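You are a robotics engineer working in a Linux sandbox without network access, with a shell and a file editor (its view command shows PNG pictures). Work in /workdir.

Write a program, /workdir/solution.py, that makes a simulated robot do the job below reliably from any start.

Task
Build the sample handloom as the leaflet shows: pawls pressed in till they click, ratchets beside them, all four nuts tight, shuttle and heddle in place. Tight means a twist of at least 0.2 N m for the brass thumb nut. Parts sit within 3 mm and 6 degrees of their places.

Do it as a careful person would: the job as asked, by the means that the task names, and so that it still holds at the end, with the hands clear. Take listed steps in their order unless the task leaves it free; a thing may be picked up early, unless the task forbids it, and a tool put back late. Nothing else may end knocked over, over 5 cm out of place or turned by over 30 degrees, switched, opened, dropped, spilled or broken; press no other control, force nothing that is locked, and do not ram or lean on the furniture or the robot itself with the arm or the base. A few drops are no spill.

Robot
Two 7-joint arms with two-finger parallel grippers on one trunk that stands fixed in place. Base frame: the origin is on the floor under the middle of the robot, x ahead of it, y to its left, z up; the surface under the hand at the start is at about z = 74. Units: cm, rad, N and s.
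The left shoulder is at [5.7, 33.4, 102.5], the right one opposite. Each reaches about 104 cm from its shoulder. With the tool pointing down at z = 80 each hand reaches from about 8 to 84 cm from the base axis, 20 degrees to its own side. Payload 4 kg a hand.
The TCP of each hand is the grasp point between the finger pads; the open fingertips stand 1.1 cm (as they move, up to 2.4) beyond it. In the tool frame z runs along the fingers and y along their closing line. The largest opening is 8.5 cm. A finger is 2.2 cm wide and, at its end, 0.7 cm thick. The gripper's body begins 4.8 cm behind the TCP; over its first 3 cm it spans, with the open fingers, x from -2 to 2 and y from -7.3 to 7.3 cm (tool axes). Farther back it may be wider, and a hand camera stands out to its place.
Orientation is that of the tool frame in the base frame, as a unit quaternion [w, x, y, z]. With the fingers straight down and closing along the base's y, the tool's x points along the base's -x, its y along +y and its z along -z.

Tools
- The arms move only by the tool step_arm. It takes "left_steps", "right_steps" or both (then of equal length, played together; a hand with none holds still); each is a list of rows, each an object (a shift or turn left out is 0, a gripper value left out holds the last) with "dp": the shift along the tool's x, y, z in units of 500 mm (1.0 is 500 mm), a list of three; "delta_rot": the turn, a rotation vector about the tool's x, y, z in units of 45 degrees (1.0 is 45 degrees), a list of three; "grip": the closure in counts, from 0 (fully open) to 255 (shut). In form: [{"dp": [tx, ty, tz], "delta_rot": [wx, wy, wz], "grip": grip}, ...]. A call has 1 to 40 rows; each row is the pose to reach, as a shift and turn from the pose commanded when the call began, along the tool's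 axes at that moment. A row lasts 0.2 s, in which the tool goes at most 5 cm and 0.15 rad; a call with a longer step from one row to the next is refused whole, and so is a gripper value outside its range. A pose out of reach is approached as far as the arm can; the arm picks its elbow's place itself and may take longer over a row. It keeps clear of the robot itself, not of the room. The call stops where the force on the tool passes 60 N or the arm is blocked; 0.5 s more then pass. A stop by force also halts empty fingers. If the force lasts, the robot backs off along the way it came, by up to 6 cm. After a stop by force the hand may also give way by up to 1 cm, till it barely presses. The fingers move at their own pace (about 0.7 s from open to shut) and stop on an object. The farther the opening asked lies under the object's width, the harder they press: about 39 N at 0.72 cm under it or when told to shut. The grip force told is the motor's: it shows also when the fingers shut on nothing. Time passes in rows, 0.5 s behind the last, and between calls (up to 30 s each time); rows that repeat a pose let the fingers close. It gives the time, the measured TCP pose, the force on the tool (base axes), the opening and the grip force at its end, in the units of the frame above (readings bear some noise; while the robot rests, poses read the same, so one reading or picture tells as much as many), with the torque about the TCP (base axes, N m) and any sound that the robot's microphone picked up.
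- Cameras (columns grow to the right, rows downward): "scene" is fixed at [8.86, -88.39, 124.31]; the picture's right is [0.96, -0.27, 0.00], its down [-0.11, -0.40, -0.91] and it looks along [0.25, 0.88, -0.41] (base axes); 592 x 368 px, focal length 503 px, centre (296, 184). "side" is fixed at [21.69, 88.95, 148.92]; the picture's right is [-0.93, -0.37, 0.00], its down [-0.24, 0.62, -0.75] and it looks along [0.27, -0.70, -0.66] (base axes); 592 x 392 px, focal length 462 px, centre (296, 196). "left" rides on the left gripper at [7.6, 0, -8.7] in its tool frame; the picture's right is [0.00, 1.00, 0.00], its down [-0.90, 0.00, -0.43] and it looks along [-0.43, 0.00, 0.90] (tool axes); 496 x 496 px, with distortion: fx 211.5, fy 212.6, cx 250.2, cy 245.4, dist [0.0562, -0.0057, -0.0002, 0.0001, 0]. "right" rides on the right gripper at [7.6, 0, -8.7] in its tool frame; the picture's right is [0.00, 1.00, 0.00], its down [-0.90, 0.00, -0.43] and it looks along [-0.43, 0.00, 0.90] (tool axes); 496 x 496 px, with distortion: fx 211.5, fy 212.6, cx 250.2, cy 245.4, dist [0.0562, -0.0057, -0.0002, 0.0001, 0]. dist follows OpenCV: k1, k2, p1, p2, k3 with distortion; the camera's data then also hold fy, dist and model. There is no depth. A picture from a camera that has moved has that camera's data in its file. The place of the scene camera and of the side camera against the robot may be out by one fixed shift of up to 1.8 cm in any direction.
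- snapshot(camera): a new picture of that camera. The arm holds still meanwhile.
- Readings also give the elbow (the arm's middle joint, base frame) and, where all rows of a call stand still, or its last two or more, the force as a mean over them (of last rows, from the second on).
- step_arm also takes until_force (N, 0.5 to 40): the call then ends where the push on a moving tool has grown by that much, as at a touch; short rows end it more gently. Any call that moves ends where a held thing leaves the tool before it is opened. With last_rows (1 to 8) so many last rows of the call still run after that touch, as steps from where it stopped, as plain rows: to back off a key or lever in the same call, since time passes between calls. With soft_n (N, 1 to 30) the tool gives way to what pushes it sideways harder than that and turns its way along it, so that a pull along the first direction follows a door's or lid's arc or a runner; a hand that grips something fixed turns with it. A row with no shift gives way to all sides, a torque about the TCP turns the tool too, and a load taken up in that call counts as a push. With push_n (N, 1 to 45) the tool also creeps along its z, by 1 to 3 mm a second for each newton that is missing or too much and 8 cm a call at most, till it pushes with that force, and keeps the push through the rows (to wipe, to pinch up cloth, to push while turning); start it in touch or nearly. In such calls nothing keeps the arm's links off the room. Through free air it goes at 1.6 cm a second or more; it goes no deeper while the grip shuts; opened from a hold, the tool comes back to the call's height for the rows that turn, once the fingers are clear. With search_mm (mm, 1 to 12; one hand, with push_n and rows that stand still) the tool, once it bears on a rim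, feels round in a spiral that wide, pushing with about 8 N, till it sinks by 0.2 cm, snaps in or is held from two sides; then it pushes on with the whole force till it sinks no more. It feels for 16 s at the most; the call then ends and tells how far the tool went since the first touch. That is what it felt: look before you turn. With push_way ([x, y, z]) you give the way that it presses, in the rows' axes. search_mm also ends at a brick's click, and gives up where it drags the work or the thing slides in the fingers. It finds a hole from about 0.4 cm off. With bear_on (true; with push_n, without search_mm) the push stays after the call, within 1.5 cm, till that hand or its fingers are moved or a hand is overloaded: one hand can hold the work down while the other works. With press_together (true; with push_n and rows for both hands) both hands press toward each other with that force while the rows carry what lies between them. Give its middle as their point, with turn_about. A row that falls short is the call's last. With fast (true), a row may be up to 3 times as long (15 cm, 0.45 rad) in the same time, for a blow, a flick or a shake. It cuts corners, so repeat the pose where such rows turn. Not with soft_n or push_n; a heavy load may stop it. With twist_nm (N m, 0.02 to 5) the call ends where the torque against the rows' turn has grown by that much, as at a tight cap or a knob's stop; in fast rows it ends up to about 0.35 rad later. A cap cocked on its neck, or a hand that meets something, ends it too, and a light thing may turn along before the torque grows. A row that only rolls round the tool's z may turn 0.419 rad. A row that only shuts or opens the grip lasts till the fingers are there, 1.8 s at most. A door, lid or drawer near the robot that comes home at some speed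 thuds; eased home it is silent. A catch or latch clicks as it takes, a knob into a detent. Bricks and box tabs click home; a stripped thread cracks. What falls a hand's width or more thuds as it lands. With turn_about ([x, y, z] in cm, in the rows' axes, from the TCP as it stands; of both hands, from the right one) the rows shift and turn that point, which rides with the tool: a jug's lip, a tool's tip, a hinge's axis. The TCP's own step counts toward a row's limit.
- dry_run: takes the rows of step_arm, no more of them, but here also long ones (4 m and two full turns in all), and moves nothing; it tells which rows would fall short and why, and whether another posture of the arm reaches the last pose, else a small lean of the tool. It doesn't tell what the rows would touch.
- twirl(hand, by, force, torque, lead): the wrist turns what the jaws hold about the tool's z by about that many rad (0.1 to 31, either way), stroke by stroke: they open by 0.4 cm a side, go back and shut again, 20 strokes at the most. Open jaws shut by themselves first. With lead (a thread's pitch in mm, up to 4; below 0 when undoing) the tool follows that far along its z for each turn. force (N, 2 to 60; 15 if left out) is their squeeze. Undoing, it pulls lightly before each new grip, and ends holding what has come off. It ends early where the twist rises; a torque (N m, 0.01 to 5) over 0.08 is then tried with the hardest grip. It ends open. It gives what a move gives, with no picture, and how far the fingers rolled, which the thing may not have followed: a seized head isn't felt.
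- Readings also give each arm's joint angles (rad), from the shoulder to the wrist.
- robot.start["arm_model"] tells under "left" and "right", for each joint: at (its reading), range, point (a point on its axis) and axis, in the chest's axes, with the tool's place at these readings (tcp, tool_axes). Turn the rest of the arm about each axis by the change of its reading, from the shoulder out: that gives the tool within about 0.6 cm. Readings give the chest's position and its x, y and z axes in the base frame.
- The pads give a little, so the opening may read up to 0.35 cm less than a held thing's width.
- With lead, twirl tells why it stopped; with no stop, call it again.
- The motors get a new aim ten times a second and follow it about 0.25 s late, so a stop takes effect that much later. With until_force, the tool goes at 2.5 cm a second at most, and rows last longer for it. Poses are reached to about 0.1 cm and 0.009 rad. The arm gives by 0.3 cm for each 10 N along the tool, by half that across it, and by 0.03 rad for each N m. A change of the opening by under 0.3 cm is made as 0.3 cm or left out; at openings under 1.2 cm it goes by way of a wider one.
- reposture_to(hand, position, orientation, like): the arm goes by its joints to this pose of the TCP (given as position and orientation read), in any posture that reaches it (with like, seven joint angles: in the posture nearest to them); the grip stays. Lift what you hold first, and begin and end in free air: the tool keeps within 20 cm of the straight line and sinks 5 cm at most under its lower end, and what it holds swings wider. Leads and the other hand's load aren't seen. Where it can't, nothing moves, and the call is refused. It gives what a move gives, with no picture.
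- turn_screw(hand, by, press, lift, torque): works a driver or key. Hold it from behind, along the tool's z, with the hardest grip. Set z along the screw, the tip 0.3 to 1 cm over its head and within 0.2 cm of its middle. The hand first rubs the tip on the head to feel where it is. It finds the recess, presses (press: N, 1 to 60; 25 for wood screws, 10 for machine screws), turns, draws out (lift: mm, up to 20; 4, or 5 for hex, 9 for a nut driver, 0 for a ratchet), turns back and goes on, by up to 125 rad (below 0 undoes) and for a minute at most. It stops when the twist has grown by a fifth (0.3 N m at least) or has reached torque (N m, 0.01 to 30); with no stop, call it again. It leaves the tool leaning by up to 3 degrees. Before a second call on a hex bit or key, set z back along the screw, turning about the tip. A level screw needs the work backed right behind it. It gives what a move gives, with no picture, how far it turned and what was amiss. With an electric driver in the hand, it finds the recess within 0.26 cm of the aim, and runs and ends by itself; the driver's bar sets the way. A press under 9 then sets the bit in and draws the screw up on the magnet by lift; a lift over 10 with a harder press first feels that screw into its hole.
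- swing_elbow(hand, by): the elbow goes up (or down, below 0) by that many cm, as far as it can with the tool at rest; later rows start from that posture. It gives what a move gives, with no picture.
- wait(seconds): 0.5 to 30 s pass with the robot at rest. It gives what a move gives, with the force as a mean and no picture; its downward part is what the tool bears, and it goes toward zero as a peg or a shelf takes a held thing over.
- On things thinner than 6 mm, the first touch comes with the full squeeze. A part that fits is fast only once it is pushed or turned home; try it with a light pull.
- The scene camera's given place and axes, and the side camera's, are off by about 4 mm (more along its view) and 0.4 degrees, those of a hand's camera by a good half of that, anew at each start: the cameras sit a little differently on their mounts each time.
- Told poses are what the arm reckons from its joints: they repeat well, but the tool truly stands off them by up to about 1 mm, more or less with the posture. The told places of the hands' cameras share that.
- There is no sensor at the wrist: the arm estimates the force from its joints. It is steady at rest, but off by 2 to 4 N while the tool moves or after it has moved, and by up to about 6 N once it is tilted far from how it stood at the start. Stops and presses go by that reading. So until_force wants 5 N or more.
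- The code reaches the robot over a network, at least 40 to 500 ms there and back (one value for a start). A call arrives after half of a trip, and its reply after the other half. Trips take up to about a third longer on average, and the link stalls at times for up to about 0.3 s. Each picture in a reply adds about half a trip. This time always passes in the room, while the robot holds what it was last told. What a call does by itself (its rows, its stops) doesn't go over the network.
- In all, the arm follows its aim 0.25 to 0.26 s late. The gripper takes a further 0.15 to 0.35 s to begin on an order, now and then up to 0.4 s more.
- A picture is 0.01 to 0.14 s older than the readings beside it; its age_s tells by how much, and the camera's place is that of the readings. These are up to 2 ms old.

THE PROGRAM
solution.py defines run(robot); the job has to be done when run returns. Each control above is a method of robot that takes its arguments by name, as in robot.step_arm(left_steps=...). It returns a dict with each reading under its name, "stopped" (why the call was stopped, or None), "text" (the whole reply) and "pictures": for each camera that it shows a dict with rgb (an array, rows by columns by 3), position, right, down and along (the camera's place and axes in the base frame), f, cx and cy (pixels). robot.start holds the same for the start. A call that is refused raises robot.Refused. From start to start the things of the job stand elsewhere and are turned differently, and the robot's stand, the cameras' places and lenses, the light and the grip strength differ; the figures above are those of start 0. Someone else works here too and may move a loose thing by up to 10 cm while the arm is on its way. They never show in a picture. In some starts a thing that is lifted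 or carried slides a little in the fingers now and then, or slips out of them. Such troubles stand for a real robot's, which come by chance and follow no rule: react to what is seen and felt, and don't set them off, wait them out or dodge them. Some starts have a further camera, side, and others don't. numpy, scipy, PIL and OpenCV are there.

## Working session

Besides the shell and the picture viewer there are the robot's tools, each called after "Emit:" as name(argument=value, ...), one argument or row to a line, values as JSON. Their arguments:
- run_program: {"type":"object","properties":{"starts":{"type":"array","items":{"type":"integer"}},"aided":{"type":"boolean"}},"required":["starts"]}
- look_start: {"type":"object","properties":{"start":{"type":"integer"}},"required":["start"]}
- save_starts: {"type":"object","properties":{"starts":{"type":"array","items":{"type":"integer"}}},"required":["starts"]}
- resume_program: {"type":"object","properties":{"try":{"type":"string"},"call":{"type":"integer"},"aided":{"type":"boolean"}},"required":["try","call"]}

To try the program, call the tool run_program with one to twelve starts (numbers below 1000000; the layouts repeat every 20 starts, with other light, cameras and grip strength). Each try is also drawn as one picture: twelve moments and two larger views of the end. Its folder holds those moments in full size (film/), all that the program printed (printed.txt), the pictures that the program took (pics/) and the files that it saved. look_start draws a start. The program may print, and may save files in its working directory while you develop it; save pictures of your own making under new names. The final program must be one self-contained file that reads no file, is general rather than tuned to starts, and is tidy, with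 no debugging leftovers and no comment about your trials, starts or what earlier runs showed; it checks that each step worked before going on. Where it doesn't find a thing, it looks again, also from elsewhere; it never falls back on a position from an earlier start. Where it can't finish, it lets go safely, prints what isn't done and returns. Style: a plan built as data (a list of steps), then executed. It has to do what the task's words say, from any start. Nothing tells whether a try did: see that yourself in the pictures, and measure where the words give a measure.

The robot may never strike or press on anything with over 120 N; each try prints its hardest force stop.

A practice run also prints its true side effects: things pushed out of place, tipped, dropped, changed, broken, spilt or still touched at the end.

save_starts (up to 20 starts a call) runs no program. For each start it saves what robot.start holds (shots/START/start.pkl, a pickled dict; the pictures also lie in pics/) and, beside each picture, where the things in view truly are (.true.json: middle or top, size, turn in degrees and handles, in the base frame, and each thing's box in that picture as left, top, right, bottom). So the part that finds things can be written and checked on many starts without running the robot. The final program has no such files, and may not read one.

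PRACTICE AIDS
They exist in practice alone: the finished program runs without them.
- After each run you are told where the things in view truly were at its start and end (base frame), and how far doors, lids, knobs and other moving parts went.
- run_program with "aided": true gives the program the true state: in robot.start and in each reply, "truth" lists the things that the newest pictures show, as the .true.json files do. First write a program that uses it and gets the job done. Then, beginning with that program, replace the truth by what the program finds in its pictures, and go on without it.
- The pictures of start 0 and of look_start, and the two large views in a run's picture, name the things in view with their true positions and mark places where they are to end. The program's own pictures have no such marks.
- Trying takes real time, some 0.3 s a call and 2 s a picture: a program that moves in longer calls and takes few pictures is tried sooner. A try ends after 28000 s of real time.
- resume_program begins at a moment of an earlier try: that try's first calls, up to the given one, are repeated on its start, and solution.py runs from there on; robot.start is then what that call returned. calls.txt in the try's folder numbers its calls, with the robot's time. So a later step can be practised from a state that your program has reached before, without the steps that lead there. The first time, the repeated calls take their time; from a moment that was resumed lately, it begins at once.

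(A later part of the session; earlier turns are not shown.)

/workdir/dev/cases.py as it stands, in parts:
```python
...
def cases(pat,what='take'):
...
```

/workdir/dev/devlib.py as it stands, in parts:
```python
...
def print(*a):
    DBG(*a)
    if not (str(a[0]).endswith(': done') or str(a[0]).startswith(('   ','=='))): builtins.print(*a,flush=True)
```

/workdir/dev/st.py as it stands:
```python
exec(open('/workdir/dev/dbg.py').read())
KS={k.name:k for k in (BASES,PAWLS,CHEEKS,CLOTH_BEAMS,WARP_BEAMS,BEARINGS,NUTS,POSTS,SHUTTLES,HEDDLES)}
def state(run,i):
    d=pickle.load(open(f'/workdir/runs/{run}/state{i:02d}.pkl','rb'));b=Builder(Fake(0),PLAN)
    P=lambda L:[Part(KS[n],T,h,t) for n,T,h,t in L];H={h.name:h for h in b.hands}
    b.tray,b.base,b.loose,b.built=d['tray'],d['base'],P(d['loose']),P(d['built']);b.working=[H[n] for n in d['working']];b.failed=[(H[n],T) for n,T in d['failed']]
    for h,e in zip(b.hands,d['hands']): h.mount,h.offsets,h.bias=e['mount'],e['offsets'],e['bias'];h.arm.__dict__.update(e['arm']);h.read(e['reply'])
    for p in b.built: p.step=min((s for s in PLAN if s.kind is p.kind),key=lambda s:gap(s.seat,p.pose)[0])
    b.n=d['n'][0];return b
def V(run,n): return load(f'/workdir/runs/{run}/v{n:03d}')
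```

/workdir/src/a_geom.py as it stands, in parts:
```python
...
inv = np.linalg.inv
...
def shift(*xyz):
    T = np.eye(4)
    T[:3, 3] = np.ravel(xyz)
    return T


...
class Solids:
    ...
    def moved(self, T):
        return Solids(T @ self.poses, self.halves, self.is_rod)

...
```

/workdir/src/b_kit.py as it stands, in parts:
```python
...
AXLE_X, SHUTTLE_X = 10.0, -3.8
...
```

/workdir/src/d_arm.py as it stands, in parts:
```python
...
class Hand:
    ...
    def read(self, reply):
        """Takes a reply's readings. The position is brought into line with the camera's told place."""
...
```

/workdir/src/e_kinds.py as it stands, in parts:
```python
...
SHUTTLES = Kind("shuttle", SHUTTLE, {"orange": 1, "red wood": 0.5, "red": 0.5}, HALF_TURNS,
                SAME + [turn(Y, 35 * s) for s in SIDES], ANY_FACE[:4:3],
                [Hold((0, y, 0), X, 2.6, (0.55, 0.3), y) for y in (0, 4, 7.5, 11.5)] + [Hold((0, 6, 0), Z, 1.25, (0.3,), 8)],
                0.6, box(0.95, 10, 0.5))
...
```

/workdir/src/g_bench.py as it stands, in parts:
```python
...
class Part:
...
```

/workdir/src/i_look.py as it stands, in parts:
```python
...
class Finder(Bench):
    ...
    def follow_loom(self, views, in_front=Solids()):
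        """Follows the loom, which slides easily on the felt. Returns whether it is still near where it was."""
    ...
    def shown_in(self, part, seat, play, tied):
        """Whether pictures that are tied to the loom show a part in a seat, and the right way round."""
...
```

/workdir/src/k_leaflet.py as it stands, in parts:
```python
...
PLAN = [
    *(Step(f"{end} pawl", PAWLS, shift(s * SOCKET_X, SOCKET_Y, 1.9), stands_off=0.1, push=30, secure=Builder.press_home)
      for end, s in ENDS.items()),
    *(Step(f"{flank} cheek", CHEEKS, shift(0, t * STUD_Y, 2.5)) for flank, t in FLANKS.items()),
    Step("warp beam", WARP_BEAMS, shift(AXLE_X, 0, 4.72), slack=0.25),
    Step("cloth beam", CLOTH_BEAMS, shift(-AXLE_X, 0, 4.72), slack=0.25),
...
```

```bash
cd /workdir; sed -n 1,280p src/j_build.py
```

```text
# ---------------------------------------------------------------- building

THREAD_PITCH, NUT_TORQUE = 1.0, 0.3

# The heddle's way into its slots, leaning on its front lower edge: that edge's place across and along them and its
# height over their rims, then the lean and the pitch. One end goes in first, and the edge then finds the front walls.
EDGE_FIRST = np.array([(-0.2, -0.3, 0.7, 25, 1.2), (-0.2, -0.3, -0.03, 25, 1.2), (-0.2, 0.22, -0.03, 25, 1.2),
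                       (-0.2, 0.22, -0.3, 25, 0), (-0.2, 0, -0.3, 25, 0), (-0.72, 0, -0.33, 25, 0),
                       (-0.88, 0, -0.42, 0, 0), (-0.6, 0, -1.1, 0, 0)])


@dataclass(eq=False)
class Step:
    """One part to put in, with its seat in the base's frame.

    It slides down till it stands off its seat by so much, and counts as down within the slack.
    It may be wriggled round its swivel point, or led in edge first. The push is given in the grip.
    Secure takes the part home and tells whether it got there.
    """
    name: str
    kind: Kind
    seat: np.ndarray
    slack: float = 0.45
    stands_off: float = 0.0
    swivel: tuple = None
    edge_first: bool = False
    push: float = 0.0
    secure: object = None


def squared(pose, hold):
    """A part's pose in the tool's frame once the pads have centred and squared it."""
    axis = pose[:3, :3] @ hold.axis
    out = spin(np.cross(axis, Y * np.sign(axis[1]))) @ pose
    pinched = apply(inv(pose), (0, 0, finger_tip(hold.width) - 0.7))
    pinched += hold.axis * (hold.axis @ (hold.point - pinched))
    out[:3, 3] = apply(pose, pinched) * (1, 0, 1) - out[:3, :3] @ pinched
    return out


class Builder(Finder):
    """Puts the parts together, step by step."""

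    def __init__(self, robot, plan):
        super().__init__(robot)
        self.to_do, self.troubles = list(plan), dict.fromkeys(plan, 0)

    # -- taking and setting down

    def close_on(self, part, move, views):
        """Looks once more from just over the part and closes the fingers on it. Returns how it is held."""
        hand, kind, hold = move.hand, part.kind, move.grasp.hold
        self.travel(hand, move.start @ move.approach @ shift(0, 0, -STANDOFF), move.opening)
        view, others = hand.look(), self.solids(part)
        level = levelled(kind, move.start)[1] < 1
        fit = fit_pose(views + [view], kind.shape, move.start, others,
                       leeway((0.02, 0.02, 5) if level else 3, 0.3), (4, 3, 2, 2))
        last = fit_pose([view], kind.shape, fit.pose, others, leeway(0.3, 0.08), (4, 3, 2))
        DBG('  take', hand.name, ypr(fit.pose), 'by', ypr(inv(move.start) @ fit.pose), fit.support, last.support, last.count)  #dbg
        if last.support < 0.42 and last.count > 12:
            raise Trouble(f"the {kind.name} is no longer where it was")
        tool = fit.pose @ move.approach
        hand.move(tool @ shift(0, 0, 0.5 - STANDOFF))
        hand.move(tool, 0.4, until_force=9)
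        if gap(hand.pose, tool)[0] > 0.35:
            DBG('  blocked', ypr(inv(tool) @ hand.pose), hand.force)  #dbg
            raise Trouble(f"the fingers do not get round the {kind.name}")
        hand.grip(0)
        DBG('  held', hand.opening, ypr(inv(tool) @ hand.pose), hand.force)  #dbg
        if abs(hand.opening - hold.width) > 0.35:
            hand.grip(max(move.opening, hand.opening + LET_GO))
            raise Trouble(f"the {kind.name} is not squarely between the fingers")
        return Held(kind, squared(inv(hand.pose) @ fit.pose, hold), width=hold.width, origin=fit.pose)

    def trace_hold(self):
        hand, held = self.hand, self.held
        DBG('  ref')  #dbg
        held.trace = traced(hand.look(), held.kind.shape, hand.pose @ held.pose, self.solids())

    def take(self, part, move, views):
        """Closes on a loose part and lifts it straight up."""
        self.held = self.close_on(part, move, views)
        self.loose.remove(part)
        self.trace_hold()
        self.hand.lift(max(3, part.kind.entry + 1.5) if self.on_loom(part.pose) else 3)
        self.still_held()

    def back_away(self, hand):
        hand.draw_back(2 * STANDOFF)
        self.rest(hand)

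    def hand_over(self, offer, seat):
        """Holds the part out and lets the other hand take it. Returns that hand's move to the seat."""
        giver, given, taker, views = self.hand, self.held, offer.taker, []
        self.travel(giver, self.tool_for(offer.end))
        self.check_hold(giver.look())
        with self.standing_by(taker) as part:
            try:
                move = Planner(self, part, giver, hands=[taker], holder=giver.solids()).to_seat(seat)
                if move.hand is None or not self.measure(taker, part, move.start @ move.approach, views):
                    raise Trouble(f"the {taker.name} hand cannot take the {part.kind.name} over")
                move.start = min(part.pose @ part.kind.twins, key=lambda T: gap(T, move.start)[1])
                taken = self.close_on(part, move, views)
            except Trouble:
                self.back_away(taker)
                raise
        self.held, self.working = replace(taken, origin=None), [taker]
        with self.standing_by(giver):
            giver.grip(given.width + 2 * LET_GO)
            self.back_away(giver)
        self.trace_hold()
        return move

    def check_hold(self, view):
        """Measures how the part has slid down or swung between the pads. Returns whether it still sits well."""
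        hand, held = self.hand, self.held
        T, closing, pivot = hand.pose @ held.pose, hand.pose[:3, 1], hand.pose @ shift(0, 0, 1.5)
        best = rate_pose([view], held.trace, T)
        still = best  #dbg
        if best.count < 20:
            return True
        if best.support < 0.72:
            down = unit(closing[2] * closing - Z)
            fit = best_of(rate_pose([view], held.trace, shift(drop * down) @ T) for drop in np.arange(-0.6, 1.4, 0.05))
            best = fit if fit.support > max(0.55, best.support + 0.1) else best
        if best.support < 0.5:
            hold = leeway((0.05, 4, 0.05), (0.5, 0.01, 0.06), frame(view.eye, closing, T[:3, 3] - view.eye))
            jolts = [shift(step, 0, 0) @ turn(Y, angle) for step in (0, -0.5, 0.5) for angle in (0, -6, 6, -15, 15)]
            fit = best_of(fit_pose([view], held.trace, pivot @ jolt @ inv(pivot) @ T, hold=hold, reaches=(10, 7, 5, 3, 2, 2))
                          for jolt in jolts)
            best = fit if fit.support > best.support + 0.17 else best
        DBG('  in hand', *((ypr(inv(pivot) @ f.pose @ inv(T) @ pivot)[[0, 2, 4]], f.support) for f in ([still] if best is still else [still, best])), still.count)  #dbg
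        held.pose = inv(hand.pose) @ best.pose
        distance, angle = gap(T, best.pose)
        return best.support > 0.36 and distance < (0.9 if held.kind.small else 2.5) and angle < 12

    def tool_for(self, pose, rise=0.0):
        return shift(0, 0, rise) @ pose @ inv(self.held.pose)

    def height_over(self, pose):
        return (self.hand.pose @ self.held.pose)[2, 3] - pose[2, 3]

    def lower(self, goal, entry, slack, search_mm=3):
        """Lets the held part down onto its goal, feeling for the way in where it bears on a rim."""
        hand = self.hand
        if self.height_over(goal) > entry:
            hand.move(self.tool_for(goal, entry + 0.6), 1.5)
            hand.move(self.tool_for(goal, entry + 0.4))
        hand.move(self.tool_for(goal, -0.4), 0.15, until_force=6)
        DBG('  lowered', (hand.pose @ self.held.pose - goal)[:3, 3], hand.force)  #dbg
        if search_mm and self.height_over(goal) > slack:
            hand.press(7, 3)
            DBG('  pushed', (hand.pose @ self.held.pose - goal)[:3, 3])  #dbg
        before = np.inf
        while search_mm and slack < self.height_over(goal) < before - 0.3:
            self.still_held()
            before = self.height_over(goal)
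            hand.press(8, 3, search_mm=search_mm)
            DBG('  searched', (hand.pose @ self.held.pose - goal)[:3, 3], brief(hand.reply)[17:200])  #dbg
        self.still_held()
        return -0.6 < self.height_over(goal) <= slack

    def lead_in(self, seat):
        """Levels the heddle on the rims of its slots and leads it into them. Returns whether it got past the rims."""
        hand, held, goal = self.hand, self.held, self.base @ seat
        entry, beside = held.kind.entry, self.base @ shift(0.9, 0, 0) @ seat
        hand.play([self.tool_for(T, entry + rise) for T, rise in ((goal, 2.5), (beside, 2.5), (beside, 1.2))])
        hand.move(self.tool_for(beside, entry - 1), 0.15, until_force=7)
        self.still_held()
        short = entry - self.height_over(goal)
        DBG('  touched', short, hand.force)  #dbg
        if abs(short) > 0.85:
            return False
        held.pose = inv(hand.pose) @ shift(0, 0, short) @ hand.pose @ held.pose
        edge = shift(held.kind.shape.skin.min(0) * (1, 0, 1))
        rims = shift(0, 0, entry) @ self.base @ shift(seat[:3, 3] + edge[2, 3] * Z)
        way = np.concatenate([np.linspace(a, b, 8)[1:] for a, b in zip(EDGE_FIRST, EDGE_FIRST[1:])])
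        tools = [self.tool_for(rims @ shift(x, y, z) @ turn(X, -pitch) @ turn(Y, -lean) @ inv(edge) @ at_height(seat, 0))
                 for x, y, z, lean, pitch in way]
        hand.lift(1)
        hand.move(tools[0], 1.0)
        stopped = hand.play(tools, until_force=18)
        DBG('  led in', stopped, ypr(inv(goal) @ hand.pose @ held.pose), hand.force)  #dbg
        self.still_held()
        return not stopped

    def wriggle(self, point):
        """Swings the held part a little to and fro round one of its points while it is pushed down."""
        hand = self.hand
        hub = shift(apply(hand.pose @ self.held.pose, point))
        swings = [hub @ turn(Z, 4 * np.sin(k * np.pi / 8)) @ inv(hub) @ hand.pose for k in range(1, 17)]
        hand.play(swings, push_n=8, push_way=list(-hand.pose[2, :3]))
        self.still_held()

    def let_go(self):
        """Opens the fingers and draws back. Returns the part, which is then a loose one."""
        hand, part = self.hand, Part(self.held.kind, self.hand.pose @ self.held.pose, handled=True)
        hand.grip(self.held.width + LET_GO)
        self.held = None
        self.loose.append(part)
        hand.draw_back(STANDOFF)
        return part

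    def set_down(self, end, anyhow=False):
        kind = self.held.kind
        self.travel(self.hand, self.tool_for(end, 3))
        self.check_hold(self.hand.look())
        if not self.lower(end, 0.8 if kind.small else 1.8, 0.6, 0 if kind.small else 3) and not anyhow:
            self.hand.lift(2)
            raise Trouble("something is in the way on the felt")
        part = self.let_go()
        part.pose = kind.tidied(levelled(kind, part.pose)[0])

    def put_aside(self, seat):
        """Sets the held part down on free felt, or else where it came from. A long one goes back to its rack."""
        hand, held, end = self.hand, self.held, self.held.origin
        if held.kind.small or end is None or self.on_loom(end):
            planner = Planner(self, Part(held.kind, hand.pose @ held.pose))
            rests = [(rest @ twin, 4 * (rank > 0)) for rank, rest in enumerate(held.kind.rests)
                     for twin in (SAME if held.kind.small else held.kind.twins[:4])]
            ends, costs = planner.resting_places(seat[:3, 3], rests)
            tools = ends.reshape(-1, 4, 4) @ inv(held.pose)
            costs = costs + leaning(tools, 30, 62) + turning(tools, hand.pose)
            index = planner.easiest(hand, tools, costs, (held.width + LET_GO,), 3, 40)[1]
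            end = end if index is None else ends[index]
        if end is None:
            raise Unfinished(f"there is no room to set the {held.kind.name} down")
        self.trying = hand, self.tool_for(end)
        self.set_down(end, anyhow=True)

    def shove(self, part):
        """Slides a part that no hand can take to a more open place, with the shut fingers."""
        hand, tool, step = Planner(self, part).to_open_ground()
        if hand is None:
            return
        DBG('  shove', hand.name, ypr(tool), step)  #dbg
        self.call_on(hand)
        self.trying = hand, tool
        self.travel(hand, tool @ shift(0, 0, -STANDOFF), 0)
        hand.move(tool, 0.4, until_force=9)
        if gap(hand.pose, tool)[0] < 0.35:
            hand.move(shift(step + 0.7 * unit(step)) @ tool, 0.4, until_force=15)
            hand.move(shift(-0.7 * unit(step)) @ hand.pose)
            part.pose = shift((hand.pose - tool)[:3, 3] * (1, 1, 0)) @ part.pose
            DBG('  shoved', (hand.pose - tool)[:3, 3])  #dbg
        hand.draw_back(STANDOFF)
        hand.grip(3)

    # -- putting in

    def aim(self, seat, rise):
        """Brings the held part over its seat and measures both by the camera."""
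        for _ in range(3):
            self.travel(self.hand, self.tool_for(self.base @ seat, rise))
            view, before = self.hand.look(), self.base
            if not self.check_hold(view):
                raise Trouble(f"the {self.held.kind.name} has slid too far in the fingers")
            if not self.follow_loom([view], self.load()):
                self.find_loom()
            elif gap(before, self.base)[0] < 1:
                return
        raise Trouble("the loom does not stay in sight")

    def put_in(self, step, seat):
        """Puts the held part into its seat, aiming first from over the top of the loom."""
        hand, kind = self.hand, step.kind
        over_all = STUD_TOP + 2 - apply(seat, kind.shape.skin)[:, 2].min()
        if over_all > kind.entry + 3 and hand.arm.posture(self.tool_for(self.base @ seat, over_all + 1)) is not None:
            self.aim(seat, over_all)
        for attempt in range(4):
            self.aim(seat, kind.entry + 1.5)
            goal = shift(0, 0, step.stands_off) @ self.base @ seat
            if step.edge_first:
                down = self.lead_in(seat) and self.lower(goal, kind.entry, step.slack, 0)
            else:
                down = self.lower(goal, kind.entry - step.stands_off, step.slack, 3 + attempt // 2)
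            if down and step.swivel and self.height_over(goal) > 0.13:
                self.wriggle(step.swivel)
```

```bash
cd /workdir; sed -n 281,540p src/j_build.py
```

```text
                DBG('  wriggled', (hand.pose @ self.held.pose - goal)[:3, 3])  #dbg
                down = self.height_over(goal) < 0.25
            if down:
                if step.push and not hand.clicked and tilt_of(-hand.pose[:3, 2]) < 5:
                    hand.press(step.push)
                return
            hand.lift(kind.entry + 1.5 - self.height_over(self.base @ seat))
            self.still_held()
        raise Trouble(f"the {step.name} does not go in")

    def stand_over(self, step, height, opening):
        """Takes the handier hand upright over the part just built. Returns the pose with its tips at this height."""
        def tool(y):
            return frame(apply(self.base @ step.seat, (height + finger_tip(opening)) * Z), y, -Z)

        planner, tools = Planner(self, self.built[-1]), np.array([tool(T[:3, 1]) for T in turns(Z, 30)])
        (_, index, _), hand = min(((planner.easiest(hand, tools, turning(tools, hand.pose) + (hand is not self.hand),
                                                    (opening,), STANDOFF, 25), hand) for hand in self.hands),
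                                  key=lambda option: option[0][0])
        if index is None:
            raise Trouble(f"no hand gets at the {step.name} from above")
        self.call_on(hand)
        self.travel(hand, shift(0, 0, STANDOFF) @ tools[index], opening)
        if not self.follow_loom([hand.look()]):
            raise Trouble("the loom is not where it was")
        return tool(hand.pose[:3, 1])

    def press_home(self, step):
        """Presses on a pawl's top with the shut fingers till it clicks, unless it has already."""
        for force in (35, 45):
            if not any(hand.clicked for hand in self.hands):
                tool = self.stand_over(step, 3, 0)
                self.hand.move(shift(0, 0, 1.2) @ tool, 1.5)
                self.hand.move(shift(0, 0, -0.3) @ tool, 0.15, until_force=7)
                self.hand.press(force, 8)
                self.hand.draw_back(STANDOFF)
                self.hand.grip(3)
                DBG('  pressed', force, self.hand.clicked)  #dbg
        return any(hand.clicked for hand in self.hands)

    def tighten(self, step):
        """Runs a nut down its thread till it is tight on its block."""
        opening = NUTS.holds[0].width + 1
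        tool = self.stand_over(step, 0.1, opening)
        hand, rolled = self.hand, 0
        hand.move(shift(0, 0, STANDOFF - 1) @ tool)
        for _ in range(6):
            hand.move(tool, 0.4, until_force=12)
            reply = hand.call("twirl", hand=hand.name, by=25, lead=THREAD_PITCH, torque=NUT_TORQUE)
            rolled += reply.get("fingers rolled", 0)
            DBG('  twirled', (hand.pose - tool)[:3, 3], hand.force, brief(reply))  #dbg
            if hand.opening < opening - 0.5:
                hand.grip(opening)
            tight = "rose to the torque" in reply["text"]
            if tight and rolled > 30:
                break
            tool = frame(tool[:3, 3] * Z + hand.pose[:3, 3] * (1, 1, 0), hand.pose[:3, 1], -Z)
            tool = at_height(tool, BASE_Z + step.seat[2, 3] + finger_tip(opening) + 0.1 - min(rolled, 25) / 90)
        hand.draw_back(STANDOFF)
        return tight and self.lies_in(self.built[-1], step.seat, 0.28)

    # -- the steps

    def choose(self, part, step):
        """The move to the seat, or a first one towards it where that is much the easier. Tells which it is."""
        planner, seat = Planner(self, part), self.base @ step.seat
        if not planner.can_take():
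            return Move(NEVER), False
        if part.kind is not step.kind:
            return planner.out_of_the_way(), False
        direct, detour = planner.to_seat(seat), 12 if part.handled else 2.5
        if direct.hand is None or part.kind.small and direct.cost > detour + 1.5:
            fallen = not part.kind.small and levelled(part.kind, part.pose)[1] + tilt_of(part.pose[:3, 2]) > 30
            aside = planner.to_other_hand(seat) if fallen else planner.to_felt(seat)
            if aside.hand is None and not part.kind.small:
                aside = planner.to_felt(seat) if fallen else planner.to_other_hand(seat)
            if aside.hand is not None and (direct.hand is None or aside.cost + detour < direct.cost):
                aside.cost += detour
                return aside, False
        return direct, True

    def attempt(self, step, part):
        """Takes one part on by one move. Returns whether it is then in its seat."""
        for hand in self.hands:
            hand.clicked = False
        seat = min(step.seat @ step.kind.twins, key=lambda T: gap(self.base @ T, part.pose)[1])
        if part.kind is step.kind and gap(self.base @ seat, part.pose)[0] < 0.4 and self.confirm(step, part, seat):
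            return True
        move, views = self.choose(part, step)[0], None
        hand = move.hand or self.nearest_hand(part.pose[:3, 3])
        for _ in range(3):
            views = self.examine(hand, part, None if move.hand is None else move.start @ move.approach)
            if views is None:
                return False
            move, direct = self.choose(part, step)
            if move.hand in (hand, None):
                break
            hand = move.hand
        if move.hand is None:
            self.shove(part)
        if move.hand is not self.hand:
            raise Trouble(f"no hand can take the {part.kind.name} as it lies")
        DBG('move', step.name, hand.name, direct, move.cost, ypr(move.start @ move.approach), ypr(move.end @ move.grasp.tool), move.grasp.hold.point, move.opening)  #dbg
        self.trying = hand, move.start @ move.approach
        self.take(part, move, views)
        self.trying = hand, move.end @ move.grasp.tool
        if move.taker:
            move, hand = self.hand_over(move, self.base @ step.seat), move.taker
            self.trying = hand, move.end @ move.grasp.tool
        elif not direct:
            self.set_down(move.end)
            return False
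        seat = inv(self.base) @ move.end
        hand.clicked = False
        self.put_in(step, seat)
        if not self.confirm(step, self.let_go(), seat):
            raise Trouble(f"the {step.name} is not in its place")
        return True

    def confirm(self, step, part, seat):
        """Counts a loose part as built if it has clicked into its seat or shows in it."""
        seated = step.push and self.hand.clicked
        seated = seated or self.lies_in(part, shift(0, 0, step.stands_off) @ seat, 0.35 if step.secure else 0.2)
        if seated:
            self.loose.remove(part)
            self.built.append(Part(step.kind, seat, step=step))
        return seated

    def audit(self):
        """Finds the loom afresh, and takes up the step again of each part that has been knocked out of its seat."""
        views = self.find_loom()
        tied = [view.moved(inv(self.base)) for view in views]
        for part in self.built[::-1]:
            over = union(later.solids() for later in self.built[self.built.index(part) + 1:])
            if part.step.secure or over.room(apply(shift(0, 0, 1) @ part.pose, part.kind.shape.skin)) < -0.3:
                continue
            if not (self.shown_in(part, part.pose, 0.3, tied) or self.lies_in(part, part.pose, 0.3)):
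                print(f"{part.step.name}: it has come out of its place")
                self.built.remove(part)
                self.loose.append(Part(part.kind, self.base @ part.pose, handled=True))
                self.to_do.insert(0, part.step)
                self.troubles[part.step] += 2

    def next_part(self, step):
        """The part that lies in the seat's way, else the easiest one for the step or one that hems that in."""
        seat = self.base @ step.seat
        if not any(part.kind is step.kind for part in self.loose):
            self.seek([step.kind], self.nearest_hand(seat[:3, 3]), seat[:3, 3])
        for part in self.loose:
            if part.solids().room(apply(seat, step.kind.shape.skin)) < 0.1:
                return part
        parts = [part for part in self.loose if part.kind is step.kind]
        costs = [self.choose(part, step)[0].cost + 2 * part.troubles - 3 * part.handled for part in parts]
        if min(costs) > 15:
            for part, other in itertools.product(parts, self.loose):
                if (other.kind.small and other.kind is not step.kind and gap(part.pose, other.pose)[0] < 14
                        and not Planner(self, part).can_take() and Planner(self, part, other).can_take()
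                        and self.choose(other, step)[0].hand is not None):
                    return other
        return parts[np.argmin(costs)]

    def install(self, step):
        """Does one step, going on from where things stand after each trouble, unless an earlier one is then undone."""
        placed, part, trouble = False, None, None
        for _ in range(16):
            if self.troubles[step] > 8:
                break
            try:
                if trouble:
                    self.recover(step, part, trouble, afresh=self.troubles[step] in (3, 6) and not placed)
                trouble = self.trying = None
                if not placed and step is not self.to_do[0]:
                    return
                if not placed:
                    part = self.next_part(step)
                    placed = self.attempt(step, part)
                if placed and step.secure and not step.secure(self, step):
                    raise Trouble(f"the {step.name} has not gone home")
                if placed:
                    print(f"{step.name}: done")
                    self.to_do.remove(step)
                    return
            except Trouble as error:
                print(f"{step.name}: {error}")
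                trouble = error
                self.troubles[step] += 3 if isinstance(error, Lost) else 1
        raise Unfinished(f"the {step.name} could not be put in")

    def recover(self, step, part, trouble, afresh):
        """Empties the hand, takes it clear and looks at what may have changed."""
        hand = self.hand
        if self.trying and not isinstance(trouble, Slipped):
            self.failed.append(self.trying)
        self.trying = None
        if part in self.loose:
            part.troubles += 1
        if isinstance(trouble, Slipped):
            lost, self.held = self.held, None
            hand.move(shift(0, 0, 3) @ hand.pose, opening=5)
            self.seek([lost.kind], hand, apply(hand.pose, lost.pose[:3, 3]), lost.origin)
        elif self.held:
            self.put_aside(self.base @ step.seat)
        else:
            hand.draw_back(2)
        self.audit()
        if afresh and not isinstance(trouble, Slipped):
            self.survey_again()

    def draw_base_near(self):
        """Slides the base a little where a stud is out of an upright hand's easy reach."""
        studs = apply(self.base, [(s * STUD_X, t * STUD_Y, 0) for s in SIDES for t in SIDES])
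        part, things = Part(BASES, self.base), self.solids(with_loom=False).floors(False)

        def cost(step):
            reach = max(min(norm((stud + step - hand.arm.shoulder)[:2]) for hand in self.hands) for stud in studs)
            blocked = things.room(apply(shift(step) @ self.base, BASE.skin)) < 0.45
            return max(reach, 69) + 0.15 * norm(step) + NEVER * blocked

        steps = [np.array((x, y, 0)) for x in np.arange(-3.3, 0.1, 0.3) for y in np.arange(-3, 3.1, 0.5) if np.hypot(x, y) < 4]
        step = min(steps, key=cost)
        if cost(np.zeros(3)) < 70.3 or cost(step) > cost(np.zeros(3)):
            return
        base, self.base = self.base, None
        move = Planner(self, part).best_move(np.array([shift(step) @ base]), most=40)
        self.base = base
        DBG('shift base', step, cost(step), move.cost)  #dbg
        if move.hand is None:
            raise Unfinished("the base is too far off")
        hand, tool = move.hand, move.start @ move.approach
        self.call_on(hand)
        self.travel(hand, tool @ shift(0, 0, -STANDOFF), move.opening)
        if self.follow_loom([hand.look()]):
            hand.move(self.base @ move.grasp.tool, 0.6, until_force=9)
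            hand.grip(0)
            if abs(hand.opening - move.grasp.hold.width) < 0.35:
                before = hand.pose
                hand.move(shift(step) @ hand.pose, 0.4, until_force=20)
                self.base = shift((hand.pose - before)[:3, 3] * (1, 1, 0)) @ self.base
            hand.grip(move.grasp.hold.width + LET_GO)
            hand.draw_back(STANDOFF)
        self.find_loom()

    def stand_clear(self):
        """Lets go of what is held, as low as it can, and takes both hands away."""
        if self.held:
            self.hand.move(at_height(self.hand.pose, TABLE_Z + 2), 0.3, until_force=7)
            self.let_go()
        for hand in self.working:
            self.rest(hand)
```

```bash
cd /workdir; cat dev/cases.py | head -60; cat dev/show.sh; cat dev/log.py; cat dev/mk.sh dev/final.sh; source dev/show.sh; grep -n "confirm shuttle" runs/02[0-4]*/log.txt | cut -c1-200 | head -50
```

```text
exec(open('/workdir/dev/st.py').read())
import re
def pose_of(a): 
    T=shift(a[:3]);T[:3,:3]=Rotation.from_euler('ZYX',a[3:6],degrees=True).as_matrix();return T
def cases(pat,what='take'):
    "yields run, state no, kind, view numbers (since the move before), pose"
    for d in sorted(_g.glob('/workdir/runs/'+pat)):
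        f=d+'/log.txt' if os.path.exists(d+'/log.txt') else d+'/printed.txt';R=d.split('/')[-1];i=None;vs=[]
        for l in open(f):
            if l.startswith('== state'): i=int(l[8:10]);vs=[]
            elif l.startswith('    [v'): vs.append(int(l[6:9]))
            elif l.startswith('examined'): kind=KS[l[9:l.index('[')-1]]
            elif l.startswith('  '+what) and i is not None:
                yield R,i,kind,list(vs),pose_of(np.array(l[l.index('[')+1:l.index(']')].split(),float))
show () 
{ 
    awk "/== state$2/,/== state$3/" runs/*$1/log.txt | sed 's/^    \[\(v[0-9]*\) c[0-9]*\]/\1/' | grep -v '^  ref\|^  bottom\|^time' | cut -c1-${4:-170} | awk '/^v[0-9]+$/{if(!p)printf "%s-",$0; p=$0; next} {if(p)printf "%s ",p; p=""; print}'
}
_n=[0,0];_G={}
_look=Hand.look
def look(s):
    v=_look(s);_n[0]+=1;b=_G.get('b');keep(v,'v%03d'%_n[0],tool=s.pose,hand=s.name,opening=s.opening,truth=_G.get('truth'),base=b and b.base,held=b and b.held and (b.held.kind.name,b.held.pose));print('    [v%03d c%d]'%(_n[0],_n[1]));return v
Hand.look=look
class Counted:
    def __init__(s,r): s.r=r;s.start=r.start;s.Refused=r.Refused
    def __getattr__(s,k):
        f=getattr(s.r,k)
        def g(**a):
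            _n[1]+=1;rep=f(**a);_G['truth']=rep.get('truth')
            if 'heard' in rep['text'] or rep.get('stopped') and not ('until_force' in a or 'push_n' in a or k=='twirl') or 'short' in rep['text']: print('    !c%d'%_n[1],k,brief(rep)[:260])
            return rep
        return g
_K={k.name:k for k in (BASES,PAWLS,CHEEKS,CLOTH_BEAMS,WARP_BEAMS,BEARINGS,NUTS,POSTS,SHUTTLES,HEDDLES)}
def _dump(b,i):
    _G['b']=b
    P=lambda L:[(p.kind.name,p.pose,p.handled,p.troubles) for p in L]
    pickle.dump(dict(i=i,n=list(_n),tray=b.tray,base=b.base,loose=P(b.loose),built=P(b.built),working=[h.name for h in b.working],
        failed=[(h.name,T) for h,T in b.failed],hands=[dict(mount=h.mount,offsets=h.offsets,bias=h.bias,arm=h.arm.__dict__,reply={k:v for k,v in h.reply.items() if k not in('pictures','arm_model','truth')}) for h in b.hands]),open('state%02d.pkl'%i,'wb'))
    print('== state%02d at call %d'%(i,_n[1]))
def _restore(b,d):
    P=lambda L:[Part(_K[n],T,h,t) for n,T,h,t in L];H={h.name:h for h in b.hands}
    b.tray,b.base,b.loose,b.built=d['tray'],d['base'],P(d['loose']),P(d['built'])
    for p in b.built: p.step=min((s for s in PLAN if s.kind is p.kind),key=lambda s:gap(s.seat,p.pose)[0]);b.to_do.remove(p.step)
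    b.working=[H[n] for n in d['working']];b.failed=[(H[n],T) for n,T in d['failed']]
    for h,e in zip(b.hands,d['hands']): h.mount,h.offsets,h.bias=e['mount'],e['offsets'],e['bias'];h.arm.__dict__.update(e['arm']);h.read(e['reply'])
_install=Builder.install
def install(s,step):
    i=PLAN.index(step)
    while i in _G.setdefault('seen',set()): i+=20
    _G['seen'].add(i);_dump(s,i);return _install(s,step)
Builder.install=install
_run=run
RESUME=None
def run(robot):
    if RESUME:
        d=pickle.load(open(RESUME,'rb'));_n[:]=d['n'];c=Counted(robot);c.start=pickle.load(open('/workdir/shots/0/start.pkl','rb'))
        Builder.survey=lambda s:_restore(s,d);Builder.draw_base_near=lambda s:None
        return _run(c)
    _run(Counted(robot))
#!/bin/bash
# mk.sh experiment.py : library + dev helpers + experiment -> solution.py
cd /workdir; cat src/[a-y]_*.py dev/devlib.py "$@" > solution.py; python3 -m py_compile solution.py
#!/bin/bash
cd /workdir; cat src/[a-y]_*.py | grep -v '#dbg$' > solution.py; python3 -m py_compile solution.py
runs/023_start109/log.txt:601:  confirm shuttle [0.45 -0.42 0.09] [-0.05 -0.01 0.02] 0.78 365
runs/023_start109/log.txt:628:  confirm shuttle [0.36 -1.66 -0.03] [-0.07 -0.02 0.01] 0.81 578
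runs/023_start109/log.txt:662:  confirm shuttle [0.33 -3.04 -0.1] [-0.06 -0.04 0.02] 0.81 425
runs/023_start113/log.txt:340:  confirm shuttle [0.06 0.6 0.24] [-0.01 -0.01 0] 0.75 376
runs/023_start113/log.txt:397:  confirm shuttle [-0.06 0.59 -0.07] [-0.01 0.04 -0] 0.78 539
runs/023_start113/log.txt:467:  confirm shuttle [-0.03 0.39 -0.02] [-0.01 0.04 0.01] 0.78 541
runs/023_start116/log.txt:246:  confirm shuttle [0.04 -1 -0.16] [-0.11 0.03 0.04] 0.76 361
runs/023_start116/log.txt:270:  confirm shuttle [0.13 0.53 0.18] [-0.1 0.07 -0.06] 0.77 521
runs/023_start116/log.txt:312:  confirm shuttle [0.03 -1.67 0.05] [-0.11 0.06 -0.05] 0.80 426
runs/024_start100/log.txt:271:  confirm shuttle [0.29 0.15 -0.01] [0.06 0.1 0.02] 0.76 332
runs/024_start100/log.txt:302:  confirm shuttle [0.3 -1.5 0.38] [0.04 0.03 -0] 0.78 234
runs/024_start103/log.txt:525:  confirm shuttle [0.1 0.03 0.02] [0.01 0.1 0.04] 0.74 338
runs/024_start103/log.txt:549:  confirm shuttle [0.03 -1.91 -0.27] [0.04 0.07 0.08] 0.78 557
runs/024_start103/log.txt:592:  confirm shuttle [-0.19 -7.85 0.22] [0.19 0.09 0.23] 0.74 420
runs/024_start103/log.txt:597:  confirm shuttle [-0.14 -2.45 -1.47] [0.09 0.11 0] 0.57 417
runs/024_start118/log.txt:385:  confirm shuttle [-0.36 -0.06 0.04] [0.03 0.02 0.05] 0.78 365
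runs/024_start118/log.txt:412:  confirm shuttle [-0.34 -0.71 -0.02] [0.02 0.13 -0.12] 0.84 521
runs/024_start118/log.txt:478:  confirm shuttle [-0.39 2.19 0.05] [0.03 0.09 -0] 0.81 570
runs/024_start118/log.txt:528:  confirm shuttle [-0.36 1.73 0.06] [0.03 0.1 0.01] 0.81 570
runs/024_start118/log.txt:572:  confirm shuttle [-0.33 1.89 0.06] [0.02 0.08 -0.01] 0.79 572
runs/024_start121/log.txt:397:  confirm shuttle [0.17 -4.82 0.17] [0.11 0.01 0] 0.72 413
runs/024_start121/log.txt:430:  confirm shuttle [0.03 -0.64 -0.27] [0.04 0.05 -0.05] 0.79 397
runs/024_start128/log.txt:259:  confirm shuttle [0.3 -0.18 0.09] [-0.06 -0.02 0.04] 0.76 368
runs/024_start128/log.txt:283:  confirm shuttle [0.22 -0.13 -0.31] [-0.06 0.07 -0.05] 0.83 497
runs/024_start128/log.txt:321:  confirm shuttle [0.01 -1.01 -0.26] [-0.1 0.01 0.01] 0.83 369
runs/024_start132/log.txt:362:  confirm shuttle [0.46 -0.09 0.35] [-0.04 -0.01 0.02] 0.67 363
runs/024_start132/log.txt:402:  confirm shuttle [0.38 -1.15 0.08] [-0.03 -0.03 0.01] 0.81 576
runs/024_start132/log.txt:434:  confirm shuttle [0.35 -1.99 -0.16] [-0.04 -0.02 0.01] 0.79 365
runs/024_start137/log.txt:533:  confirm shuttle [-0.26 -1.72 0.15] [0.06 0.09 0.04] 0.79 370
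runs/024_start137/log.txt:558:  confirm shuttle [-0.26 -2.76 0.14] [0.04 0.1 0.04] 0.72 486
runs/024_start137/log.txt:600:  confirm shuttle [-0.04 -2.03 0.03] [0.02 0.13 0.05] 0.76 356
```

```bash
cd /workdir; cat dev/st.py; cat > dev/t_perch.py <<'E'
exec(open('/workdir/dev/cases.py').read())
import sys
def run_views(R, st, ns):
    b=state(R,st)
    vs=[V(R,n) for n in ns]
    sh=[p for p in b.built if p.kind is SHUTTLES]
    if not sh:
        p=Part(SHUTTLES,PLAN[-2].seat); b.built.append(p)
    else: p=sh[0]
    tied=[]
    for v in vs:
        if v.d['base'] is not None: b.base=v.d['base']
        if b.follow_loom([v]): tied.append(v.moved(inv(b.base)))
        if len(tied)>1: print(R,len(tied),b.shown_in(p,p.pose,0.3,tied))
E
sed -n '575,600p' runs/024_start103/log.txt | cut -c1-150; ls runs/024_start103/state*
```

```text
exec(open('/workdir/dev/dbg.py').read())
KS={k.name:k for k in (BASES,PAWLS,CHEEKS,CLOTH_BEAMS,WARP_BEAMS,BEARINGS,NUTS,POSTS,SHUTTLES,HEDDLES)}
def state(run,i):
    d=pickle.load(open(f'/workdir/runs/{run}/state{i:02d}.pkl','rb'));b=Builder(Fake(0),PLAN)
    P=lambda L:[Part(KS[n],T,h,t) for n,T,h,t in L];H={h.name:h for h in b.hands}
    b.tray,b.base,b.loose,b.built=d['tray'],d['base'],P(d['loose']),P(d['built']);b.working=[H[n] for n in d['working']];b.failed=[(H[n],T) for n,T in d['failed']]
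    for h,e in zip(b.hands,d['hands']): h.mount,h.offsets,h.bias=e['mount'],e['offsets'],e['bias'];h.arm.__dict__.update(e['arm']);h.read(e['reply'])
    for p in b.built: p.step=min((s for s in PLAN if s.kind is p.kind),key=lambda s:gap(s.seat,p.pose)[0])
    b.n=d['n'][0];return b
def V(run,n): return load(f'/workdir/runs/{run}/v{n:03d}')
  in hand ([0 0 0] 0.62) 53
  base [49.39 2.48 76.4 -0.65] by [-0.05 -0.09 -0.17] 0.63 1101
  touched 0.12 [-0.9 0.6 1.3]
  led in None [0.07 0 2.29 -0.16 -0.16 0.29] [-0.7 0.8 -0.8]
  lowered [0.01 -0.02 0.02] [-1.3 0.6 0.2]
    [v352 c938]
  base [49.4 2.49 76.4 -0.67] by [0.02 0.02 -0.02] 0.63 1061
    [v353 c940]
  base [49.42 2.54 76.4 -0.68] by [0.01 0.05 -0.01] 0.60 1101
  confirm heddle [-0.03 -0.73 -0.02] [0.04 0.08 -0.04] 0.80 430
heddle: done
time 1829.00 cpu 406.03 MB 388
    [v354 c943]
    [v355 c946]
    [v356 c948]
  base [49.44 2.51 76.4 -0.57] by [0.02 -0.03 0.1] 0.67 3623
  confirm heddle [0.09 0.05 0.03] [-0.01 0.07 -0.03] 0.84 706
  confirm shuttle [-0.19 -7.85 0.22] [0.19 0.09 0.23] 0.74 420
    [v357 c949]
  base [49.44 2.42 76.4 -0.56] by [0.01 -0.09 0.02] 0.69 1324
    [v358 c953]
  base [49.49 2.49 76.4 -0.43] by [0.05 0.07 0.13] 0.64 1162
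  confirm shuttle [-0.14 -2.45 -1.47] [0.09 0.11 0] 0.57 417
  confirm cloth beam [0.15 0 -0.2] [0.05 -0.13 -0.01] 0.81 523
  confirm warp beam [-0.02 0 -0.07] [0 -0.11 -0.05] 0.79 422
runs/024_start103/state00.pkl
runs/024_start103/state01.pkl
runs/024_start103/state02.pkl
runs/024_start103/state03.pkl
runs/024_start103/state04.pkl
runs/024_start103/state05.pkl
runs/024_start103/state06.pkl
runs/024_start103/state07.pkl
```

```bash
cd /workdir; cat > dev/t_perch.py <<'E'
exec(open('/workdir/dev/cases.py').read())
import sys
def run_views(R, ns, label=''):
    st=max(int(f[-6:-4]) for f in _g.glob(f'/workdir/runs/{R}/state*.pkl') if int(f[-6:-4])<20)
    b=state(R,st)
    vs=[V(R,n) for n in ns]
    sh=[p for p in b.built if p.kind is SHUTTLES]
    if not sh:
        p=Part(SHUTTLES,shift(SHUTTLE_X,0,4.75)); b.built.append(p)
    else: p=sh[0]
    b.loose=[]
    tied=[]
    for v in vs:
        if v.d['base'] is not None: b.base=v.d['base']
        if b.follow_loom([v]): tied.append(v.moved(inv(b.base)))
        if len(tied)>1: print(R,label,len(tied),b.shown_in(p,p.pose,0.3,tied))
if __name__=='__main__':
    run_views('024_start103',[354,355,356],'perched')
    run_views('024_start103',[357,358],'perched')
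    for d in sorted(_g.glob('/workdir/runs/02[34]_*')):
        L=open(d+'/log.txt').read().split('\n');vs=[];prev=None
        for l in L:
            if l.startswith('    [v'): vs.append(int(l[6:9]))
            elif l.startswith('  confirm shuttle'):
                if d.endswith('103'): continue
                last=vs[-3:] if 'confirm heddle' in prev else vs[-2:]
                run_views(d.split('/')[-1],last)
            prev=l
E
OMP_NUM_THREADS=1 python3 -W ignore dev/t_perch.py 2>&1 | grep -v '  base' | cut -c1-150
```

```text
024_start103 perched 2 False
024_start103 perched 3 False
024_start103 perched 2 False
023_start109  2 True
023_start109  2 True
023_start109  2 True
023_start109  3 True
023_start113  2 True
023_start113  2 True
023_start113  2 True
023_start116  2 True
023_start116  2 True
023_start116  2 True
023_start116  3 True
024_start100  2 True
024_start100  2 True
024_start100  3 False
024_start118  2 True
024_start118  2 True
024_start118  2 True
024_start118  2 True
024_start118  2 True
024_start121  2 True
024_start121  2 True
024_start121  3 True
024_start128  2 True
024_start128  2 True
024_start128  2 False
024_start128  3 True
024_start132  2 True
024_start132  2 True
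024_start132  2 True
024_start132  3 True
024_start137  2 True
024_start137  2 True
024_start137  2 True
024_start137  3 True
```

```bash
cd /workdir; for f in runs/02[0-4]*/log.txt; do awk -v f=$f '/^move/{m=$2" "$3} /searched/ && (m ~ /beam|shuttle|cheek/){print substr(f,6,12), m, substr($0,1,120)} /not in its place/{print substr(f,6,12),$0}' $f; done | head -50
```

```text
020_start42/ warp beam   searched [-0.06 0.06 0.02] he left tool went since the first touch: [-0.16, 0.04, -1.29] | stopped in row 3 (left hand
020_start42/ cloth beam   searched [-0.12 -0.28 0.12] he right tool went since the first touch: [-0.21, -0.27, -0.73] | stopped in row 3 (right 
020_start43/ warp beam   searched [0.09 -0.42 -0.05] he right tool went since the first touch: [0.06, -0.35, -0.62] | stopped in row 3 (right h
020_start43/ warp beam: the warp beam is not in its place
020_start43/ warp beam   searched [0.05 -0.27 -0.15] he left tool went since the first touch: [0.02, -0.21, -0.61] | stopped in row 3 (left han
020_start45/ left cheek   searched [-0.04 -0.05 -0.1] he left tool went since the first touch: [-0.04, -0.1, -6.43] | stopped in row 3 (left han
020_start45/ cloth beam   searched [0.05 -0.45 -0.07] he right tool went since the first touch: [0.03, -0.45, -0.62] | stopped in row 3 (right h
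020_start45/ front left bearing block: the front left bearing block is not in its place
020_start45/ front left bearing block: the front left bearing block is not in its place
020_start51/ cloth beam   searched [-0.1 -0.04 -0.17] he right tool went since the first touch: [-0.12, 0.01, -0.64] | stopped in row 3 (right h
020_start51/ front left bearing block: the front left bearing block is not in its place
020_start51/ left heddle block: the left heddle block is not in its place
020_start54/ left cheek   searched [0.37 0.21 -0.14] he left tool went since the first touch: [0.37, 0.15, -0.13]
020_start56/ warp beam   searched [-0.07 -0.05 -0.09] he right tool went since the first touch: [-0.09, -0.01, -0.64] | stopped in row 3 (right
020_start56/ shuttle: the shuttle is not in its place
020_start56/ shuttle: the shuttle is not in its place
020_start57/ right cheek   searched [0.19 -0.08 -0.2] he left tool went since the first touch: [0.09, -0.03, -6.44] | stopped in row 3 (left hand
020_start57/ cloth beam   searched [0.07 -0.29 -0.1] he left tool went since the first touch: [0.01, -0.25, -0.64] | stopped in row 3 (left hand
020_start57/ shuttle: the shuttle is not in its place
020_start59/ cloth beam   searched [-0.1 -0.02 -0.15] he right tool went since the first touch: [-0.14, 0.04, -0.65] | stopped in row 3 (right h
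020_start66/ warp beam   searched [-0.06 -0.47 0.02] he left tool went since the first touch: [-0.08, -0.3, -0.62] | stopped in row 3 (left han
020_start66/ cloth beam   searched [-0.51 0.2 -0.05] he left tool went since the first touch: [-0.61, 0.19, -0.06]
020_start66/ back left bearing block: the back left bearing block is not in its place
021_start61/ left cheek   searched [0.38 -0.39 -0.06] he right tool went since the first touch: [0.38, -0.42, -0.04] | stopped in row 3 (right h
021_start64/ warp beam   searched [0 -0.18 -0.18] he right tool went since the first touch: [-0.04, -0.14, -0.61] | stopped in row 3 (right han
021_start64/ cloth beam   searched [0.13 -0.43 -0.21] he right tool went since the first touch: [0.11, -0.36, -0.64] | stopped in row 3 (right h
021_start67/ left cheek   searched [0.21 -0.81 -0.14] he right tool went since the first touch: [0.15, -0.9, -0.09]
021_start67/ right cheek   searched [-0.34 0.08 -0.26] he right tool went since the first touch: [-0.04, 0.07, -6.46]
021_start67/ warp beam   searched [-0.01 -0.02 -0.16] he right tool went since the first touch: [0.01, 0.06, -0.6] | stopped in row 3 (right ha
021_start67/ cloth beam   searched [0.05 -0.46 -0.16] he right tool went since the first touch: [0.07, -0.36, -0.62] | stopped in row 3 (right h
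021_start68/ left cheek   searched [0.29 0.53 -0.3] he left tool went since the first touch: [0.24, 0.55, -0.19]
021_start68/ right cheek   searched [0.73 0.72 -0.27] he left tool went since the first touch: [0.78, 0.75, -0.07]
021_start68/ cloth beam: the cloth beam is not in its place
021_start68/ heddle: the heddle is not in its place
021_start69/ right cheek   searched [-0.19 -0.09 -0.16] he left tool went since the first touch: [0.01, -0.02, -6.34] | stopped in row 3 (left ha
021_start69/ warp beam   searched [-0.11 -0.4 -0.27] he left tool went since the first touch: [-0.04, -0.3, -0.64] | stopped in row 3 (left han
021_start72/ right cheek   searched [-0.05 0.06 5.7] he left tool went since the first touch: [-0.03, 0.03, -0.46] | stopped in row 3 (left hand)
021_start72/ right cheek   searched [0.4 0.78 -0.24] he left tool went since the first touch: [0.36, 0.75, -0.05]
021_start72/ warp beam   searched [0.04 -0.1 -0.14] he left tool went since the first touch: [0.0, -0.01, -0.6] | stopped in row 3 (left hand):
021_start72/ cloth beam   searched [-0.03 -0.51 -0.16] he right tool went since the first touch: [0.06, -0.51, -0.65] | stopped in row 3 (right 
021_start73/ cloth beam   searched [0.09 -0.38 -0.22] he left tool went since the first touch: [0.06, -0.22, -0.67] | stopped in row 3 (left han
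021_start73/ heddle: the heddle is not in its place
021_start75/ left cheek   searched [-0.45 -0 5.82] he left tool went since the first touch: [-0.47, 0.01, -0.44] | stopped in row 3 (left hand):
021_start75/ left cheek   searched [-0.56 -0.03 -0.18] he left tool went since the first touch: [0.11, -0.04, -6.0] | stopped in row 3 (left han
021_start75/ warp beam   searched [-0 -0.16 -0.07] he left tool went since the first touch: [0.02, -0.09, -0.58] | stopped in row 3 (left hand)
021_start75/ cloth beam   searched [0.11 -0.36 -0.08] he right tool went since the first touch: [0.09, -0.35, -0.63] | stopped in row 3 (right h
021_start78/ warp beam   searched [0.01 0.1 -0.17] he right tool went since the first touch: [-0.1, 0.08, -0.62] | stopped in row 3 (right hand
021_start78/ cloth beam   searched [-0.09 -0.17 0.14] he right tool went since the first touch: [-0.17, -0.14, -0.63] | stopped in row 3 (right 
021_start78/ shuttle: the shuttle is not in its place
021_start78/ heddle: the heddle is not in its place
```

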